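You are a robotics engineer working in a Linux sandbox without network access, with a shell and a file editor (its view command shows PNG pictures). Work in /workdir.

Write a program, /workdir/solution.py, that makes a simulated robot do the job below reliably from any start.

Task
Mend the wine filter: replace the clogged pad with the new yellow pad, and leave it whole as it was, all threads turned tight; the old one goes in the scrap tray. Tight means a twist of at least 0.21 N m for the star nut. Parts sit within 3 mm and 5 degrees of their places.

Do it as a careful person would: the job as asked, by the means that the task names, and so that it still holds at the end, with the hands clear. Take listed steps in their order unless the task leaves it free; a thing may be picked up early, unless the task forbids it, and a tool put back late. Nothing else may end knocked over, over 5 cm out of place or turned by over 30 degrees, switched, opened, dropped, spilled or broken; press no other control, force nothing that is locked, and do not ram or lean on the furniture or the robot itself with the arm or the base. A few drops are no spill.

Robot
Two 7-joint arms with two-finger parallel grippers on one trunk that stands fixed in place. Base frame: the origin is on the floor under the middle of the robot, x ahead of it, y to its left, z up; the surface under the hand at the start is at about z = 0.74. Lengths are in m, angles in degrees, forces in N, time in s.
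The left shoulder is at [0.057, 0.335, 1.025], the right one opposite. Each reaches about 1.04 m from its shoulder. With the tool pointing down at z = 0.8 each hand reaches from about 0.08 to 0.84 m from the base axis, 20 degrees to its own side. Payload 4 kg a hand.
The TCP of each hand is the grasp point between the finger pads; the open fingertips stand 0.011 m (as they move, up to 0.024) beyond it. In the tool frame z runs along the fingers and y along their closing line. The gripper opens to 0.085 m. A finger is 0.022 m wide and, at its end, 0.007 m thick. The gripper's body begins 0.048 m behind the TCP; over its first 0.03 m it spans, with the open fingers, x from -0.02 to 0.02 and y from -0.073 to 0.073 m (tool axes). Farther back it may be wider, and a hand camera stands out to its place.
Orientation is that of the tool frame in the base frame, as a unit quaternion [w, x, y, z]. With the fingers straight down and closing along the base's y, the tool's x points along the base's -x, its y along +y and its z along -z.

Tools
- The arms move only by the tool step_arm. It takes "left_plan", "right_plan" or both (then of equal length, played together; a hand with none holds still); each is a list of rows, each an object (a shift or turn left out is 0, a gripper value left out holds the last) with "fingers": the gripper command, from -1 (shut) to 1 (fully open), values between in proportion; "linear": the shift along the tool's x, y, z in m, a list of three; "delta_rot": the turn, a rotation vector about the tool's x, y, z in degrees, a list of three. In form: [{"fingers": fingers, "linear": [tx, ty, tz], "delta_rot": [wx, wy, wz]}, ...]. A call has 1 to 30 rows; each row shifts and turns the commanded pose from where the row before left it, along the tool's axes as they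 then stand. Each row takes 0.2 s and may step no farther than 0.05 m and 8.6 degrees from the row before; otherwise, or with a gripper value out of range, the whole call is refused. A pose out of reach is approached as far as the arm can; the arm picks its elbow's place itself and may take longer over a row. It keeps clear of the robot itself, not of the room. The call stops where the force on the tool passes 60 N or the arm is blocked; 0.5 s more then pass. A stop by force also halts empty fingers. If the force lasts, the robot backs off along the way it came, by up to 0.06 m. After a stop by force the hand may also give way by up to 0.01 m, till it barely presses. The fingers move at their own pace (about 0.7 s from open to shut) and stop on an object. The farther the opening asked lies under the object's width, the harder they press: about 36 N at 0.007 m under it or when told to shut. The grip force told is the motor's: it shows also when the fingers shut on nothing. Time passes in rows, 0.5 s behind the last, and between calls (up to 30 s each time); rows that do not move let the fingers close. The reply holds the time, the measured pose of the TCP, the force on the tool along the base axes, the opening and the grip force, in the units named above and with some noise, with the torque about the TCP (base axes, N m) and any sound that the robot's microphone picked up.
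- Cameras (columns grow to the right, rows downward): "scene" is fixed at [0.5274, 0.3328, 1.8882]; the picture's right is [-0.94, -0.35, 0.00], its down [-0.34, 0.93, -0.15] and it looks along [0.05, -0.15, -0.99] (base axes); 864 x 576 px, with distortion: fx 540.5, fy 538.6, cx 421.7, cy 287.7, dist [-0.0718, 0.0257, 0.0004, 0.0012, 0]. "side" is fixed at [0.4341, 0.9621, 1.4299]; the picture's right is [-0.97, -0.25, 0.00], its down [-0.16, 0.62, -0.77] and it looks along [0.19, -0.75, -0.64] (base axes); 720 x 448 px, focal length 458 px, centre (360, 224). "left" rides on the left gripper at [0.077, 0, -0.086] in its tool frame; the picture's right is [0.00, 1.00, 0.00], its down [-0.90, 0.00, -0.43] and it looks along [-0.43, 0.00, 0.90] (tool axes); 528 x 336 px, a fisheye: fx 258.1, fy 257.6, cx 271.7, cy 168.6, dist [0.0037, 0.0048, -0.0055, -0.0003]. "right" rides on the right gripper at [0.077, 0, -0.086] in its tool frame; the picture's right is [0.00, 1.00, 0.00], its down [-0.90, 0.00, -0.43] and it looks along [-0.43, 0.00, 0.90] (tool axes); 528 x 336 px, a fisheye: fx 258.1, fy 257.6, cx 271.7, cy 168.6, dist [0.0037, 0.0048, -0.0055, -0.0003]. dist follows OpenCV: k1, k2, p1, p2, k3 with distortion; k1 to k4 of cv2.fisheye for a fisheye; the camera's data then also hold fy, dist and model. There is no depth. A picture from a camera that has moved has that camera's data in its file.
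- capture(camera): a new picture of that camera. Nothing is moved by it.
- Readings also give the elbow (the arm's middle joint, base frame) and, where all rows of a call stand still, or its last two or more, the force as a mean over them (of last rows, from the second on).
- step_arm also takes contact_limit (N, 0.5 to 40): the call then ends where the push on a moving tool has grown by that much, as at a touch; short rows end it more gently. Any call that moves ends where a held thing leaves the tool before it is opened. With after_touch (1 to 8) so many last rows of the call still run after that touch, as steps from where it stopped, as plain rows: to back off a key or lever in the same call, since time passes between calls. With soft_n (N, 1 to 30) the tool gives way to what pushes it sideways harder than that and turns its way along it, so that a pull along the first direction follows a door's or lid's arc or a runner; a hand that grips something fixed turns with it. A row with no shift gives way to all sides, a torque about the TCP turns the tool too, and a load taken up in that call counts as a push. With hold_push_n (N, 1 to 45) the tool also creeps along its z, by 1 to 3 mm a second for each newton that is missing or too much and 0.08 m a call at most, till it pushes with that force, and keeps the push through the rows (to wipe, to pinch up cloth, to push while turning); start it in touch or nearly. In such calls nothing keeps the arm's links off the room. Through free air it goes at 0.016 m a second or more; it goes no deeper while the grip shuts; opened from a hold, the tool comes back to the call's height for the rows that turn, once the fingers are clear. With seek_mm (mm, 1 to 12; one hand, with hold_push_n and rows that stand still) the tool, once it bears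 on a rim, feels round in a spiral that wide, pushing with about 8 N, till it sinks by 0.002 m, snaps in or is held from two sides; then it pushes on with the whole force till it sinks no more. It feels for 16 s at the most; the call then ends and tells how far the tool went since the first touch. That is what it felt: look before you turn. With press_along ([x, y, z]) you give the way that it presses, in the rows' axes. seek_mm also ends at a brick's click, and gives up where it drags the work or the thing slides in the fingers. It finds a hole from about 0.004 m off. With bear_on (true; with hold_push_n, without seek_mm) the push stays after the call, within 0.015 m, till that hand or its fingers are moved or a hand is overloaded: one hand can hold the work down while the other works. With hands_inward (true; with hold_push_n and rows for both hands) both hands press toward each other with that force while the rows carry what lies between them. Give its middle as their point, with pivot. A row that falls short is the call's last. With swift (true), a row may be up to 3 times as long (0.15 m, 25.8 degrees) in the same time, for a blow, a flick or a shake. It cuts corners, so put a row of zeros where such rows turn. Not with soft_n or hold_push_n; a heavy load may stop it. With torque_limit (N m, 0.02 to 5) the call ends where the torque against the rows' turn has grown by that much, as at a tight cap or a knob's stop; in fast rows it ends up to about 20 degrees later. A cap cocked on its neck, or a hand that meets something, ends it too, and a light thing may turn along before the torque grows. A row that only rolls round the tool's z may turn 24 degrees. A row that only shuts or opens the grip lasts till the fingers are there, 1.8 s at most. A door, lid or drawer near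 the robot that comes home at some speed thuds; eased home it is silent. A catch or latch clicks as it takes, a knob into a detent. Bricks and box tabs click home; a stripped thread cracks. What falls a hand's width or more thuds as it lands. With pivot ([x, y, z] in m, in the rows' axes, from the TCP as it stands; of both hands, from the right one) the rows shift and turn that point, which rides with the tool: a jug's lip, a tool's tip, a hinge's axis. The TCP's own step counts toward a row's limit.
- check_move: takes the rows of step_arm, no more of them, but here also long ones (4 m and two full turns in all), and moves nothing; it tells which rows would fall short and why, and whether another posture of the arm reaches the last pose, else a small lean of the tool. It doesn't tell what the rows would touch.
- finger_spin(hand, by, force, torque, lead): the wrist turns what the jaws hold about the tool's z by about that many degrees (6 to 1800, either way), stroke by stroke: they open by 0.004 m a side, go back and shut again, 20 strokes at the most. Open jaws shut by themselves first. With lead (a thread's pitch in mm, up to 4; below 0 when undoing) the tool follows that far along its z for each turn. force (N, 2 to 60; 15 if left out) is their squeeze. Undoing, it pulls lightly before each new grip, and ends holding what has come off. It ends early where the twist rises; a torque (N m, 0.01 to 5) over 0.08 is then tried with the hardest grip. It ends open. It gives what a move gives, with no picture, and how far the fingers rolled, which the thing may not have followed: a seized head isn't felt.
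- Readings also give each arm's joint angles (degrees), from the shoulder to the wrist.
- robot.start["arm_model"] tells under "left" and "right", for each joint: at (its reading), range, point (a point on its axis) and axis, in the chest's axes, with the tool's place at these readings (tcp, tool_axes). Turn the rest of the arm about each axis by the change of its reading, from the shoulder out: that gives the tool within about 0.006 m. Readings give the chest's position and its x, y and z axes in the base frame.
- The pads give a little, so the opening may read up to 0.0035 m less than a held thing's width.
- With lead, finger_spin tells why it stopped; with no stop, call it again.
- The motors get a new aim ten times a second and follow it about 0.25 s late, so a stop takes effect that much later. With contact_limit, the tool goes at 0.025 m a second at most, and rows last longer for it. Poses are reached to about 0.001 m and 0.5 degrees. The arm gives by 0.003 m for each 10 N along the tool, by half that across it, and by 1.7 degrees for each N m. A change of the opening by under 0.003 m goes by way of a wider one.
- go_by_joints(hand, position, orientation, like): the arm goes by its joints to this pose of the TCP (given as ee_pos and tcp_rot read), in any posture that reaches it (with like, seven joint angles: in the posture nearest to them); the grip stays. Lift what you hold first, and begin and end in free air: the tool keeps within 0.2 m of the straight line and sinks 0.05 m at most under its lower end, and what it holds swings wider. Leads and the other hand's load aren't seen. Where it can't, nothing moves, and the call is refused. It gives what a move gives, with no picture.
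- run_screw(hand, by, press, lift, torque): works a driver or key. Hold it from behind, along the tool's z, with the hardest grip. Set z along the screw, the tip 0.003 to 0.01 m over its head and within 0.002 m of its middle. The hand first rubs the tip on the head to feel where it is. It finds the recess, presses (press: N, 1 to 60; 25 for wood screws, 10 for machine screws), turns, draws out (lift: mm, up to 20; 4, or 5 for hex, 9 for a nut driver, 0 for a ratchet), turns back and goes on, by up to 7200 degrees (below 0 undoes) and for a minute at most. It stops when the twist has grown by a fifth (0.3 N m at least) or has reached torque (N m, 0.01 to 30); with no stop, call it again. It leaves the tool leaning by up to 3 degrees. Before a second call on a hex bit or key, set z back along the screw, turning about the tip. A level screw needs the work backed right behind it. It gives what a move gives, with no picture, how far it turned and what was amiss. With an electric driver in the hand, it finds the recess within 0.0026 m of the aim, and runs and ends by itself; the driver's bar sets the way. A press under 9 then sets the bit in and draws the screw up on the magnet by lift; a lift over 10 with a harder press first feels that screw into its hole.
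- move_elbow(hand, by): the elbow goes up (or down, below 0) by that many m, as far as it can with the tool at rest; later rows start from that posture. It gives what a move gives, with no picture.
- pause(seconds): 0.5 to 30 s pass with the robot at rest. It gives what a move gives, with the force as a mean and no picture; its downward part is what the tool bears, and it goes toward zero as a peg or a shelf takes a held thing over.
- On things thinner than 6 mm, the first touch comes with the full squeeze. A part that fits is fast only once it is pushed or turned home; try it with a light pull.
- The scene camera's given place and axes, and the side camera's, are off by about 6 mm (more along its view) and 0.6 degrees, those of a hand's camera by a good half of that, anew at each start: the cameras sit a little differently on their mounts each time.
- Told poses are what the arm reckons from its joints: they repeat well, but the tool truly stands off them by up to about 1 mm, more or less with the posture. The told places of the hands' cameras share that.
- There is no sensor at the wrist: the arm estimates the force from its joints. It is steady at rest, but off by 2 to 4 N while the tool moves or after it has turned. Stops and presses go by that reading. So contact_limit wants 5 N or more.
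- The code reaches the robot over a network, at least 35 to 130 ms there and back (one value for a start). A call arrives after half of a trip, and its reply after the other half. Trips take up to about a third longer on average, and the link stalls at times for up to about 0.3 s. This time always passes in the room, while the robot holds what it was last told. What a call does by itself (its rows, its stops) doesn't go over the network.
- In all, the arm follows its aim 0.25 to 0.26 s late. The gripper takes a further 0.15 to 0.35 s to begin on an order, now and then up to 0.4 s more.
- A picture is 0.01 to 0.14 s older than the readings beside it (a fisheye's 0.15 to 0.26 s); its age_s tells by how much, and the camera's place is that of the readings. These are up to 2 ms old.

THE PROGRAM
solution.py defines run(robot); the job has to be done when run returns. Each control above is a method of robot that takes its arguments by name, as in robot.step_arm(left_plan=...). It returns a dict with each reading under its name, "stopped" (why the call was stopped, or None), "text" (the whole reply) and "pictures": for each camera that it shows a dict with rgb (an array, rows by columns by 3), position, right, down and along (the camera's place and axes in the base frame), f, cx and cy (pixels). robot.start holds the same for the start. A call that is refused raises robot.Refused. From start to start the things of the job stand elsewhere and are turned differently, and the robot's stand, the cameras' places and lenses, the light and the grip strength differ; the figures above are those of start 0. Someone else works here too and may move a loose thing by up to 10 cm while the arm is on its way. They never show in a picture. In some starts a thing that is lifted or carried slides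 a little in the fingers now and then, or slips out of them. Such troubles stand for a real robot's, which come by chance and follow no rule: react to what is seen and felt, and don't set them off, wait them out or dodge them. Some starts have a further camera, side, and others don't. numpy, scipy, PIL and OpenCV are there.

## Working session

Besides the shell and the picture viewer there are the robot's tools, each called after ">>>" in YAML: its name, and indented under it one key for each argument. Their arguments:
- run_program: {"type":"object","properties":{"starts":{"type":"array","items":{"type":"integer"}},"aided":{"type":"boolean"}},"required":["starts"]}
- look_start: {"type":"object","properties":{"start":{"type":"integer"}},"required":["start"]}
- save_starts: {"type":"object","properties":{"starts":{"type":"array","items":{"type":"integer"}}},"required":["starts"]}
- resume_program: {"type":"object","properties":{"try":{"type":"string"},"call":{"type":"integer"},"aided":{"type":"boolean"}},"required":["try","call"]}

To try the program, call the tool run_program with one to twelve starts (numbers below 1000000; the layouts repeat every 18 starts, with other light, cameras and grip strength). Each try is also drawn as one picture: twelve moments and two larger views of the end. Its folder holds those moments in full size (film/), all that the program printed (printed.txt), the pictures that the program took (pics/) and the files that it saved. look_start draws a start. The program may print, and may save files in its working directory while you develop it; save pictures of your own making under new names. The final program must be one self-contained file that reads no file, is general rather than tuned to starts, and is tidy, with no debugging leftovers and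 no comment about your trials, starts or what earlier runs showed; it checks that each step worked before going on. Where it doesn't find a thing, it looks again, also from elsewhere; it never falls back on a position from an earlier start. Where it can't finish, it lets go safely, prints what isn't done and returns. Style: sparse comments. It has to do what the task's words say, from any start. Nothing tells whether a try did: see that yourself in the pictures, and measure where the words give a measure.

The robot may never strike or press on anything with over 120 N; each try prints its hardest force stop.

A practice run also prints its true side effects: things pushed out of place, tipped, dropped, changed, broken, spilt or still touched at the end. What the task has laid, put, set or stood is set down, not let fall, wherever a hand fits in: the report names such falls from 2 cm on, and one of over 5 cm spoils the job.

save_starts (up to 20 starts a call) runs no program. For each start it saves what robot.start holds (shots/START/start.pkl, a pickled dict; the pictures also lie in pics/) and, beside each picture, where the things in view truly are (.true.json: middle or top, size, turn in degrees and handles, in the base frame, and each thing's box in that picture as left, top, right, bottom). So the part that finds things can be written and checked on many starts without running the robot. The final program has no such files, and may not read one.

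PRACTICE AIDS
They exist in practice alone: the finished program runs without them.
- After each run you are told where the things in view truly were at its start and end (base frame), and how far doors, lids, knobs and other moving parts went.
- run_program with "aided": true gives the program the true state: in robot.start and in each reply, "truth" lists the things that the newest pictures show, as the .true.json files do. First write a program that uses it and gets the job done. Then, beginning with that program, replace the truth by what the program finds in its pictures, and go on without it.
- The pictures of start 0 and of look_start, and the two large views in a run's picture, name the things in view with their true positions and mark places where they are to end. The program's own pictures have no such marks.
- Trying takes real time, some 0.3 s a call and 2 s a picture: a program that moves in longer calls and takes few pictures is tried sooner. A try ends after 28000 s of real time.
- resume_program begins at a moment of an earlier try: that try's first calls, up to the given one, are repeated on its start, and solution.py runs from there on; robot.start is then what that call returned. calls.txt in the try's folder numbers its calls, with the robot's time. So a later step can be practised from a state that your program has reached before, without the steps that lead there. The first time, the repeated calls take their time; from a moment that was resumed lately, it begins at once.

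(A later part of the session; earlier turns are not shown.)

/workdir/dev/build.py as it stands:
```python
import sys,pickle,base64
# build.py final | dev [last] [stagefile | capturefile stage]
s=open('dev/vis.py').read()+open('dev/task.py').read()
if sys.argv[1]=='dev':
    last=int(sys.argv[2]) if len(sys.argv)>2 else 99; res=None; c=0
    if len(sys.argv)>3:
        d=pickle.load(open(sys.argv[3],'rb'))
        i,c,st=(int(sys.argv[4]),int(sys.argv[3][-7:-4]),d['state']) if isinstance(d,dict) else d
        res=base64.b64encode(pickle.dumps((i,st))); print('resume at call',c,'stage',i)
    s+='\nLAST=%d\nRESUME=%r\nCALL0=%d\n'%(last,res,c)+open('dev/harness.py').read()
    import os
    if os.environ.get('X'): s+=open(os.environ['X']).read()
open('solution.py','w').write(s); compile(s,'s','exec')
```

```bash
cd /workdir && wc -l dev/vis.py dev/task.py dev/harness.py dev/build.py && cat dev/task.py
```

```text
  458 dev/vis.py
  774 dev/task.py
   68 dev/harness.py
   13 dev/build.py
 1313 total


# ---------------------------------------------------------------- the hand

class Trouble(Exception):
    """The job cannot go on."""


class Slipped(Exception):
    """The held part has left the fingers."""


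def tool_at(x, y, z, heading):
    return flat(x, y, z, heading) @ DOWN


def raised(pose, height):
    return shift(z=height) @ pose


def levelled(pose, z):
    return flat(*pose[:2, 3], z, yaw_of(pose))


def heading_of(tool):
    """The tool's yaw, counted within the range that the wrist turns through."""
    return (yaw_of(tool @ DOWN) + 20) % 360 - 20


def stretch(tool):
    """How far the wrist stands from the shoulder."""
    return np.linalg.norm(place(tool, [0, 0, -HAND_LENGTH]) - SHOULDER)


def gap(a, b):
    return np.linalg.norm(a[:2, 3] - b[:2, 3])


def hand_points(opening):
    """Points on the fingers, the gripper's body, the wrist and the camera, in the tool's axes."""
    inner, tip = opening / 2, fingertip(opening)
    levels = [(0.011, inner + 0.007, tip), (0.011, inner + 0.009, tip - 0.018), (0.016, inner + 0.03, tip - 0.04),
              (0.02, 0.073, -0.048), (0.045, 0.045, -0.1), (0.05, 0.05, -0.15), (0.055, 0.055, -0.21)]
    points = [(a * x, b * y, z) for x, y, z in levels for a in (-1, 0, 1) for b in (-1, 1)]
    points += [(a * x, 0, z) for x, _, z in levels[3:] for a in (-1, 1)]
    return np.array(points + [(x, y, z) for x, z in ((0.06, -0.093), (0.095, -0.077), (0.11, -0.11)) for y in (-0.025, 0.025)])


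class Hand:
    """One arm. `aim` is the commanded pose, `pose` the measured one."""

    def __init__(self, robot, side, reading):
        self.robot, self.side = robot, side
        self.note(reading)
        self.aim = self.pose

    def note(self, reply):
        w, x, y, z = reply[f"{self.side}_tcp_rot"]
        self.pose = shift(*reply[f"{self.side}_ee_pos"])
        self.pose[:3, :3] = Rotation.from_quat([x, y, z, w]).as_matrix()
        self.opening = reply[f"{self.side}_grip_width"]
        self.force = np.array(reply[f"{self.side}_force"])
        self.wrist = reply[f"{self.side}_joint angles"][6]
        self.text = reply.get("text", "")
        self.stopped = reply.get("stopped") or ""

    def plan(self, steps):
        rows = [{"linear": [float(v) for v in s[:3]], "delta_rot": [float(v) for v in s[3:]]} for s in steps]
        return {f"{self.side}_plan": rows}

    def play(self, steps, opening=None, **options):
        """Run shifts and turns in the tool's axes. True if they ran to their end."""
        for first in range(0, len(steps), 30):
            plan, start = self.plan(steps[first:first + 30]), self.aim
            if opening is not None:
                plan[f"{self.side}_plan"][0]["fingers"] = 2 * opening / MAX_OPENING - 1
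            self.note(self.robot.step_arm(**plan, **options))
            for step in steps[first:first + 30]:
                self.aim = self.aim @ nudge(step)
            if "row's line" in self.stopped:
                way = self.aim[:3, 3] - start[:3, 3]
                self.aim = shift(*(way * (way @ (self.pose - self.aim)[:3, 3]) / (way @ way + 1e-12))) @ self.aim
            elif self.stopped or "out of reach" in self.text:
                self.aim = self.pose
            else:
                continue
            return False
        return True

    def route(self, waypoints, pace=0.04):
        here, steps = self.aim, []
        middle = 135 - self.wrist
        heading = middle + wrap(heading_of(here) - middle)
        for target in waypoints:
            goal = heading + wrap(heading_of(target) - heading)
            if abs(goal - heading) > 10:
                goal = heading_of(target)
            ends = [np.r_[pose[:3, 3], between(turn(z=yaw), pose @ DOWN)[3:], yaw]
                    for pose, yaw in ((here, heading), (target, goal))]
            change = ends[1] - ends[0]
            count = int(max(np.linalg.norm(change[:3]) / pace, np.abs(change[3:]).sum() / 8.4)) + 1
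            for values in np.linspace(*ends, count + 1)[1:]:
                pose = flat(*values[:3], values[6]) @ turn(*values[3:6]) @ DOWN
                steps.append(between(here, pose))
                here = pose
            heading = goal
        return steps

    def move(self, *waypoints, pace=0.04, **options):
        return self.play(self.route(waypoints, pace), **options)

    def settle(self, target, **options):
        """Move, then take up what the joints' friction has left over. True if the tool is there."""
        for _ in range(3):
            self.move(target, **options)
            options = {}
            error = between(target, self.pose)
            if np.linalg.norm(error[:2]) < 0.0007 and abs(error[2]) < 0.0015 and np.abs(error[3:]).max() < 0.4:
                break
            self.aim = self.aim @ nudge(0.6 * between(self.aim, self.pose))
        return np.linalg.norm(error[:3]) < 0.0025 and np.abs(error[3:]).max() < 1.5

    def lower(self, target, pace=0.005):
        """Go on until something is touched, trying twice as the force reading is rough. Returns the way left."""
        for limit in (6, 7, 8):
            before = self.pose
            done = self.move(target, pace=pace, contact_limit=limit)
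            left = np.linalg.norm(between(self.pose, target)[:3])
            if done or left < 0.005 or np.linalg.norm(between(before, self.pose)[:3]) < 0.0015:
                break
        return 0 if done else left

    def slide(self, depth, pace=0.02, **options):
        count = int(abs(depth) / pace) + 1
        return self.play([[0, 0, depth / count, 0, 0, 0]] * count, **options)

    def roll(self, angle, depth=0.0, pace=24, **options):
        count = int(abs(angle) / pace) + 1
        return self.play([[0, 0, depth / count, 0, 0, angle / count]] * count, **options)

    def grip(self, opening):
        self.play([np.zeros(6)], opening=opening)

    def rest(self):
        self.note(self.robot.pause(seconds=0.5))


# ---------------------------------------------------------------- the table and what is on it

PLAY = 0.014
STATIONS = [(0.58, 0.15, 180), (0.6, 0.47, 180), (0.55, -0.13, 170), (0.43, -0.1, 170), (0.43, 0.2, 180),
            (0.43, 0.5, 180), (0.68, 0.3, 180), (0.45, 0.05, 90), (0.5, 0.35, 250)]


class Bench:
    """Knows where the things are, looks for them and moves them about."""

    def __init__(self, robot):
        self.robot = robot
        self.hand = Hand(robot, "left", robot.start)
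        picture = robot.start["pictures"]["left"]
        self.on_tool = np.linalg.inv(self.hand.pose) @ camera_pose(picture)
        self.mount = np.zeros(6)
        self.first_view = View(picture, self.on_tool, self.mount, self.hand.opening)
        self.where = {}
        self.stack = {CLOGGED, PLATE, WHITE, HEAD, *NUTS}
        self.held, self.in_hand, self.girth = None, None, 0
        self.lost = None

    # -------- room

    @staticmethod
    def on_filter(part, base):
        return base @ shift(part.stud if part.small else 0, 0, part.seat)

    def things(self, but=()):
        poses = dict(self.where)
        if BASE in poses:
            poses.update({part: self.on_filter(part, poses[BASE]) for part in self.stack})
        return [(shape, pose) for shape, pose in poses.items() if shape is not self.held and shape not in but]

    def clearance(self, points, but=()):
        """The least distance of these points from any known thing, or from the back of the work area."""
        least = min(0.05, WORK_AREA[1, 0] - np.max(points[:, 0] - 0.4 * (points[:, 2] - TABLE)))
        for shape, pose in self.things(but):
            local = place(np.linalg.inv(pose), points)
            local[:, :2] = np.abs(local[:, :2])
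            for box in shape.boxes:
                beyond = local - box
                depth = np.minimum(beyond.max(axis=1), 0)
                least = min(least, np.min(np.linalg.norm(beyond.clip(0), axis=1) + depth))
        return least

    def support(self, pose, but):
        """The height of the surface under a small thing."""
        height = TABLE
        for shape, other in self.things(but):
            local = np.abs(place(np.linalg.inv(other), pose[:3, 3]))
            for x, y, top in shape.boxes[:1 if shape in (BOARD, TRAY, BASE) else 2]:
                if local[0] < x and local[1] < y and not shape.small:
                    height = max(height, other[2, 3] + (TRAY_FLOOR if shape is TRAY else top))
        return height

    def awkwardness(self, tool, heading=110, part=None, width=None):
        """How badly a tool pose suits the arm, and the fingers if they are to take a part there."""
        crowded = 0
        if part is not None:
            points = hand_points((width or part.width) + PLAY)[0 if part.small else 6:]
            crowded = max(0, 0.004 - self.clearance(place(tool, points), [part]))
        return (abs(heading_of(tool) - heading) / 4000 + 5 * max(0, stretch(tool) - REACH + 0.01)
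                + 20 * crowded + 0.2 * (abs(heading_of(tool) - 160) > 140))

    def facing(self, pose, hold, period=180, heading=110, part=None):
        """Of a symmetric thing's equal poses, the one that suits the arm best for this hold."""
        twins = [pose @ turn(z=angle) for angle in range(0, 360, period)]
        return min(twins, key=lambda twin: self.awkwardness(twin @ hold, heading, part))

    def free_spots(self, part, wish):
        """Bare places on the table for a part that lies like `wish`, the nearest first."""
        def box(shape, pose, margin):
            size = 2 * np.abs(shape.outline).max(axis=0) + 2 * margin
            return tuple(1000 * pose[:2, 3]), tuple(1000 * size), yaw_of(pose)

        taken = [box(shape, pose, 0.03 if shape.small or shape is BASE else 0.005) for shape, pose in self.things([part])]
        front = WORK_AREA[0, 0] + 0.04 + np.abs(place(turn(z=yaw_of(wish)), part.rim(0))[:, 0]).max()
        spots = [flat(x, y, TABLE, yaw_of(wish)) for x in np.arange(front, 0.64, 0.01) for y in np.arange(-0.2, 0.6, 0.01)]
        for spot in sorted(spots, key=lambda spot: gap(spot, wish)):
            mine = box(part, spot, 0.022)
            if not any(cv2.rotatedRectangleIntersection(mine, other)[0] for other in taken):
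                yield spot

    # -------- looking

    def look(self):
        """A picture from where the hand is. It also tells how the held part lies in the fingers."""
        self.hand.rest()
        self.check_grip()
        picture = self.robot.capture(camera="left")["pictures"]["left"]
        view = View(picture, self.on_tool, self.mount, self.hand.opening, self.first_view.table_tint)
        if self.held:
            self.refit(view)
            view = view.without([(self.held, view.tool @ self.in_hand)])
        return view

    def check_grip(self):
        if self.held and self.hand.opening < self.girth - 0.0065:
            pose = self.hand.pose @ self.in_hand
            self.where[self.held] = levelled(pose, TABLE)
            self.lost, self.held = self.held, None
            raise Slipped

    def refit(self, view):
        part, fits = self.held, []
        for change in (np.eye(4), shift(z=0.005), turn(y=6), turn(y=-6), turn(y=14), turn(y=-14), turn(y=25), turn(y=-25)):
            spread = [0.0006, 0.0006, 0.003, 1, 1, 1] if part.small else [0.005, 0.005, 0.004, 3, 3, 3]
            fits.append(Fit(part, view, view.tool @ change @ self.in_hand, spread))
            if fits[-1].share > 0.85:
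                break
        fit = max(fits, key=lambda f: f.count)
        if fit.good:
            self.in_hand = np.linalg.inv(view.tool) @ fit.pose

    def fit(self, shape, view, guess, spread, **options):
        if shape is BASE:
            view = view.without([(part, self.on_filter(part, guess)) for part in self.stack])
        return Fit(shape, view, guess, spread, **options)

    def postures(self, shape, view, guess):
        """Fits of the ways in which a thing may have come to lie at about this place."""
        lying = LYING if self.mount.any() else LEVEL
        if shape.small:
            spot = levelled(guess, self.support(guess, NUTS))
            ways = [turn(z=yaw) @ rest for rest, period in ((Nut.UPRIGHT, 60), (Nut.UPSIDE_DOWN, 60), (Nut.ON_SIDE, 360))
                    for yaw in range(0, period, 30)]
            return [Fit(shape, view, spot @ way, lying) for way in ways]
        if not isinstance(shape, Part):
            first = self.fit(shape, view, guess, lying, reaches=(14, 8, 5))
            return [self.fit(shape, view, first.pose, lying)]
        fits = [Fit(shape, view, guess, LOOSE, reaches=(12, 8, 5, 3, 2))]
        for x, y in ((0, 15), (0, -15), (15, 0), (-15, 0)) * int(fits[0].share < 0.8):
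            fits.append(Fit(shape, view, guess @ turn(x, y), LOOSE, reaches=(12, 8, 5, 3, 2)))
        return fits

    def spot(self, shape, view, near=None):
        """The pose of a thing in a view, or None. It is sought where it last was, then all round."""
        fits = []
        if near is not None:
            loose = not shape.small and tilt_of(near) > 1
            fits.append(self.fit(shape, view, near, LOOSE if loose else LYING if self.mount.any() else LEVEL))
            if fits[0].good and (fits[0].share > 0.8 or shape in self.stack) and shape is not self.lost:
                return fits[0].pose
            if shape in self.stack:
                return None
        height = view.pose[2, 3] - TABLE
        centre = place(view.pose, [0, 0, 0.9 * height])
        levels = (RAIL_TOP, 0, 0.05) if isinstance(shape, Part) and not shape.small else (0,)
        guesses = [guess for z in levels for guess in search(shape, view, shift(*centre[:2], TABLE + z), 0.1 + height,
                                                             count=6 if shape.small else 2)]
        guesses += [shift(*place(near, [0, 0, 0.013])[:2])] if shape.small and near is not None else []
        for guess in guesses:
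            if self.plausible(shape, guess):
                fits += self.postures(shape, view, guess)
        fits = [f for f in fits if f.good and f.visible > 0.3 and self.plausible(shape, f.pose)]
        if not fits:
            return None
        pose = max(fits, key=lambda f: f.share ** 2 * f.visible + 0.02 * (tilt_of(f.pose) < 5)).pose
        return self.rested(shape, view, pose) if isinstance(shape, Part) and not shape.small else pose

    def plausible(self, shape, pose):
        """On the table, and not another thing that looks alike."""
        alike = NUTS + [HEAD] if shape.small else [HEAD, WHITE] if shape in (HEAD, WHITE) else []
        others = [other for thing, other in self.things([shape]) if thing in alike and (shape.small or thing not in self.stack)]
        return (np.all((WORK_AREA[0] < pose[:2, 3]) & (pose[:2, 3] < WORK_AREA[1]))
                and all(gap(pose, other) > 0.022 for other in others))

    def rested(self, shape, view, pose):
        """The pose put on the surface that bears the part, where it lies flat."""
< truncated lines 324-448 >
...           if self.take(part, pose, pose @ part.hold):
                return
            side = None
        raise Trouble(f"the {part.name} cannot be picked up")

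    def release(self):
        part = self.held
        self.where[part] = self.hand.pose @ self.in_hand
        self.hand.grip(self.hand.opening + 0.013)
        self.held = None
        self.hand.slide(-0.045)

    def set_down(self, goal):
        """Lay the held part at a pose."""
        part = self.held
        self.travel(raised(goal, 0.03) @ np.linalg.inv(self.in_hand))
        self.look()
        tool = goal @ np.linalg.inv(self.in_hand)
        self.hand.move(raised(tool, 0.014))
        left = self.hand.lower(raised(tool, -0.003))
        self.check_grip()
        if left > 0.012:
            self.lost = part
        self.release()
        self.where[part] = shift(*(self.where[part] - goal)[:2, 3]) @ goal

    def turn_over(self, nut, pose):
        """Give a toppled nut a quarter turn: take it with the hand leaning one way, leave it leaning the other."""
        def grasp(pose, heading, lean):
            knob = place(pose, [0, 0, Nut.KNOB_MIDDLE])
            depth = min(0.013, knob[2] - self.support(pose, NUTS) - 0.0015) * np.sqrt(0.5)
            corner = shift(np.sign(lean) * (0.011 - depth), 0, depth - fingertip(0.03))
            return tool_at(*knob, heading) @ turn(y=lean) @ corner

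        def roomy(tool):
            wrist = place(tool, [0, 0, -HAND_LENGTH])
            return (stretch(tool) < REACH - 0.02 and wrist[0] > 0.24 and 20 < heading_of(tool) < 280
                    and min(self.clearance(place(tool @ shift(z=z), hand_points(0.046)), [nut]) for z in (0, -0.04)) > 0.004)

        def turns(pose):
            """Grasps of the nut, each with the pose that the quarter turn leaves it in."""
            if tilt_of(pose) > 135:
                options = [(yaw_of(pose) + k, lean) for k in range(0, 360, 60) for lean in (45, -45)]
            else:
                yaw = np.degrees(np.arctan2(pose[1, 2], pose[0, 2]))
                options = [(yaw, -45), (yaw + 180, 45)]
            for heading, lean in options:
                tool = grasp(pose, heading, lean)
                knob = tool_at(*place(pose, [0, 0, Nut.KNOB_MIDDLE]), heading)
                turned = knob @ turn(y=-2 * lean) @ np.linalg.inv(knob) @ pose
                height = TABLE + (0.0145 if tilt_of(pose) > 135 else 0)
                yield tool, raised(turned, height - turned[2, 3])

        def landing(tool, pose, turned):
            spots = [shift(*turned[:2, 3])] * int(self.support(turned, NUTS) == TABLE)
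            for spot in spots + list(itertools.islice(self.free_spots(nut, shift(*pose[:2, 3])), 0, 600, 12)):
                for yaw in (0, 45, -45, 90, -90, 135, -135, 180):
                    goal = spot @ turn(z=yaw) @ shift(*-turned[:2, 3]) @ turned
                    if roomy(goal @ np.linalg.inv(pose) @ tool):
                        return goal

        for tool, turned in turns(pose):
            goal = landing(tool, pose, turned) if roomy(tool) else None
            if goal is not None:
                if self.take(nut, pose, tool, 0.032):
                    self.set_down(goal)
                return
        # No room for the leaning hand: carry the nut, as it lies, to where there is.
        tool, width = min(self.grasps_from_above(pose), key=lambda g: self.awkwardness(g[0], 110, nut, g[1]) - g[1])
        on_table = raised(pose, TABLE - self.support(pose, NUTS))
        for spot in itertools.islice(self.free_spots(nut, shift(*pose[:2, 3])), 0, None, 8):
            for yaw in range(0, 360, 30):
                goal = shift(*spot[:2, 3]) @ turn(z=yaw) @ shift(*-pose[:2, 3]) @ on_table
                if roomy(goal @ np.linalg.inv(pose) @ tool) and any(
                        roomy(leaning) and roomy(turned @ np.linalg.inv(goal) @ leaning) for leaning, turned in turns(goal)):
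                    if self.take(nut, pose, tool, width):
                        self.set_down(goal)
                    return
        raise Trouble(f"there is no room to stand the {nut.name} up")

    def grasps_from_above(self, pose):
        """The tool poses at which a toppled nut can be taken, each with its width there."""
        if tilt_of(pose) > 135:
            ways = [(0.013, yaw_of(pose) + k, 0.0285) for k in range(0, 360, 60)]
        else:
            yaw = np.degrees(np.arctan2(pose[1, 2], pose[0, 2]))
            ways = [(along, yaw + angle + back, width) for back in (0, 180)
                    for along, angle, width in ((Nut.KNOB_MIDDLE, 0, 0.033), (0.013, 90, 0.026), (0, 0, 0.0175))]
        height = self.support(pose, NUTS) + 0.027
        return [(tool_at(*place(pose, [0, 0, along])[:2], height, heading), width) for along, heading, width in ways]

    def put_aside(self, part, goal, side=None):
        """Take a part, if it is not yet held, and lay it at the pose that `goal()` gives."""
        if self.held is not part:
            self.pick(part, None if part is self.lost else side)
        self.set_down(goal())

    def park(self, part):
        def goal():
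            here = self.hand.aim @ self.in_hand
            wish = flat(here[0, 3] - 0.03, here[1, 3], TABLE, yaw_of(here) if part.small else 90)
            for spot in self.free_spots(part, wish):
                spot = self.facing(spot, part.hold, part.period, part=part)
                tool = spot @ part.hold
                if stretch(tool) < REACH - 0.02 and self.clearance(place(tool, hand_points(0.06)), [part]) > 0.012:
                    return spot
            raise Trouble(f"there is no room for the {part.name}")

        self.put_aside(part, goal)


# ---------------------------------------------------------------- the job

STROKE = 300
TIGHT = 0.35


class Job(Bench):
    def get_ready(self):
        right = Hand(self.robot, "right", self.robot.start)
        right.move(tool_at(0.36, -0.52, 1.08, 0))
        self.hand.rest()
        self.take_stock([BASE])
        for _ in range(3):
            base = self.facing(levelled(self.locate(BASE, self.over_filter), TABLE), DOWN, heading=90)
            views = []
            for angle, height, x, y in ((0, 0.19, -0.03, 0.02), (-70, 0.175, -0.04, 0), (90, 0.175, -0.04, -0.02),
                                        (170, 0.19, -0.03, 0)):
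                self.travel(base @ flat(0, 0, height, angle) @ DOWN @ shift(x, y))
                views.append(self.look())
            fits = [self.fit(BASE, view, base, LEVEL) for view in views]
            if all(fit.share > 0.6 for fit in fits):
                mount, base, scatter = calibrate(views, [fit.pose for fit in fits])
                if scatter < 0.4:
                    self.mount, self.where[BASE] = mount, base
                    self.first_view.remount(mount)
                    self.take_stock([BOARD, YELLOW, TRAY])
                    return
        raise Trouble("the filter cannot be measured")

    def take_stock(self, shapes):
        for shape in shapes:
            pose = self.spot(shape, self.first_view)
            if pose is not None:
                self.where[shape] = pose

    def over_stud(self, nut, base, height, heading):
        return tool_at(*self.on_filter(nut, base)[:2, 3], TABLE + height, heading)

    def unscrew(self, nut):
        hand = self.hand
        base = self.locate(BASE, self.over_filter)
        level = nut.seat + nut.hold[2, 3]
        heading = (yaw_of(base) + 10) % 60 + 50
        self.travel(self.over_stud(nut, base, level + 0.04, heading), opening=0.045)
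        heading -= 60 * ((170 - hand.wrist) // 70)
        hand.roll(heading_of(hand.aim) - heading)
        hand.settle(self.over_stud(nut, base, level + 0.03, heading))
        if hand.lower(self.over_stud(nut, base, level, heading)) > 0.004:
            raise Trouble(f"the fingers do not get round the {nut.name}")
        hand.settle(self.over_stud(nut, base, level, heading))
        for stroke in range(12):
            hand.grip(0.02)
            rise = PITCH * STROKE / 360 * (stroke < 8)
            hand.roll(-STROKE, -rise)
            level += rise
            if stroke >= 7 and self.pulls_off():
                break
            hand.grip(0.041)
            hand.roll(STROKE, hand.pose[2, 3] - TABLE - level)
        else:
            raise Trouble(f"the {nut.name} does not come off")
        self.held, self.in_hand, self.girth = nut, np.linalg.inv(nut.hold), nut.width
        self.stack.discard(nut)
        hand.slide(-0.008, pace=0.006)
        self.look()

    def pulls_off(self):
        """Pull lightly on the nut in the fingers. If its thread holds it, go back."""
        hand, start = self.hand, self.hand.pose
        hand.slide(-0.01, pace=0.001, contact_limit=7)
        if not hand.stopped or hand.pose[2, 3] - start[2, 3] > 0.005:
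            return True
        hand.move(raised(hand.aim, start[2, 3] - hand.aim[2, 3]))
        return False

    def take_nut_off(self, nut):
        if nut in self.stack:
            self.unscrew(nut)
        self.park(nut)

    def park_white_pad(self):
        def stand(board):
            return self.facing(board, DOWN, heading=90) @ shift(0.03, 0, 0.22) @ DOWN

        if WHITE not in self.stack:
            return self.park(WHITE)
        board = self.locate(BOARD, stand)
        rails = max((board @ shift(0, side * 0.06, RAIL_TOP) for side in (1, -1)),
                    key=lambda pose: gap(pose, self.where.get(YELLOW, shift())))
        rails = self.facing(rails, WHITE.hold)
        if stretch(rails @ WHITE.hold) > REACH:
            return self.park(WHITE)
        self.put_aside(WHITE, lambda: rails, side=rails)

    def scrap_clogged_pad(self):
        def stand(tray):
            return tool_at(tray[0, 3] - 0.05, tray[1, 3] + 0.27, TABLE + 0.24, 180)

        def goal():
            tray = self.facing(self.locate(TRAY, stand), CLOGGED.hold)
            spots = [tray @ shift(x, y, TRAY_FLOOR) for x in (0, 0.008) for y in (0, -0.01, 0.01)]
            return min(spots, key=lambda spot: max(REACH - 0.01, stretch(spot @ CLOGGED.hold)))

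        if TRAY not in self.where:
            self.locate(TRAY, stand)
        self.put_aside(CLOGGED, goal)

    def fit_on_studs(self, part):
        hand = self.hand

        def tool_for(base, height):
            pose = self.facing(base, part.hold, heading=heading_of(hand.aim))
            return pose @ shift(z=height) @ np.linalg.inv(self.in_hand)

        def stand(base):
            """The held part hides what is right under it."""
            tool = tool_for(base, STUD_TOP + 0.015)
            if part is HEAD:
                return tool @ shift(x=-0.01)
            return min((tool @ shift(0.02, y) for y in (0.085, -0.085)), key=stretch)

        for _ in range(6):
            if self.held is not part:
                self.pick(part)
            base = self.locate(BASE, stand)
            self.travel(tool_for(base, STUD_TOP + 0.013))
            hand.settle(tool_for(base, STUD_TOP + 0.004))
            hand.move(raised(hand.aim, -0.013), pace=0.003, contact_limit=7)
            self.look()
            pose = hand.pose @ self.in_hand
            if place(pose, [[STUD_X, 0, 0], [-STUD_X, 0, 0]])[:, 2].max() > TABLE + STUD_TOP - 0.004:
                hand.slide(-0.025, pace=0.008)
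                continue
            hand.lower(raised(hand.aim, TABLE + part.seat - 0.002 - pose[2, 3]))
            self.release()
            if self.seated(part):
                return
        raise Trouble(f"the {part.name} does not go onto the studs")

    def seated(self, part):
        self.travel(raised(self.hand.aim, 0.04) @ shift(x=0.025))
        view = self.look()
        self.stack.add(part)
        base = self.fit(BASE, view, self.where[BASE], LYING)
        if base.good:
            self.where[BASE] = base.pose
        seat = self.on_filter(part, self.where[BASE])
        fit = Fit(part, view, seat, LOOSE)
        error = np.abs(between(seat, fit.pose))
        if fit.good and error[:2].max() < 0.004 and error[2] < 0.005 and error[3:].max() < 3:
            return True
        self.stack.discard(part)
        self.lost = part
        return False

    def screw_on(self, nut):
        hand = self.hand
        self.locate(BASE, self.over_filter)
        self.pick(nut)
        base = self.where[BASE]
        level = nut.seat + nut.hold[2, 3]
        self.travel(self.over_stud(nut, base, level + 0.022, 250))
        hand.roll(-160 - hand.wrist)
        self.look()
        heading = heading_of(hand.aim)
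        offset = np.linalg.inv(shift(*self.in_hand[:2, 3]))
        hand.settle(self.over_stud(nut, base, level + 0.016, heading) @ offset)
        hand.lower(self.over_stud(nut, base, level + 0.005, heading) @ offset, pace=0.002)
        self.held = None
        self.stack.add(nut)
        for stroke in range(7):
            hand.roll(STROKE, PITCH * STROKE / 360)
            hand.rest()
            hand.grip(0.041)
            self.look()
            hand.roll(-STROKE)
            hand.grip(0.02)
        for _ in range(2):
            hand.note(self.robot.finger_spin(hand="left", by=540, force=15, torque=TIGHT, lead=PITCH * 1000))
            hand.aim = hand.pose
            self.look()
            if "twist" in hand.text:
                break
        hand.grip(0.045)
        hand.slide(-0.06)

    def steps(self):
        return [
            ("measure the filter", self.get_ready),
            ("take off the first nut", lambda: self.take_nut_off(NUTS[0])),
            ("take off the second nut", lambda: self.take_nut_off(NUTS[1])),
            ("take off the head", lambda: self.park(HEAD)),
            ("take off the white pad", self.park_white_pad),
            ("take off the red plate", lambda: self.park(PLATE)),
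            ("put the clogged pad in the scrap tray", self.scrap_clogged_pad),
            ("fit the yellow pad", lambda: self.fit_on_studs(YELLOW)),
            ("fit the red plate", lambda: self.fit_on_studs(PLATE)),
            ("fit the white pad", lambda: self.fit_on_studs(WHITE)),
            ("fit the head", lambda: self.fit_on_studs(HEAD)),
            ("tighten the first nut", lambda: self.screw_on(NUTS[0])),
            ("tighten the second nut", lambda: self.screw_on(NUTS[1])),
        ]

    def carry_out(self, step):
        for _ in range(6):
            try:
                return step()
            except Slipped:
                print(f"The {self.lost.name} has slipped out of the fingers.")
        raise Trouble(f"the {self.lost.name} keeps slipping")


def run(robot):
    job = Job(robot)
    steps = job.steps()
    for index, (_, step) in enumerate(steps):
        try:
            job.carry_out(step)
        except (Trouble, robot.Refused) as trouble:
            print(f"Stopped: {trouble}. Not done: {'; '.join(name for name, _ in steps[index:])}.")
            return
    print("The filter is mended.")
```

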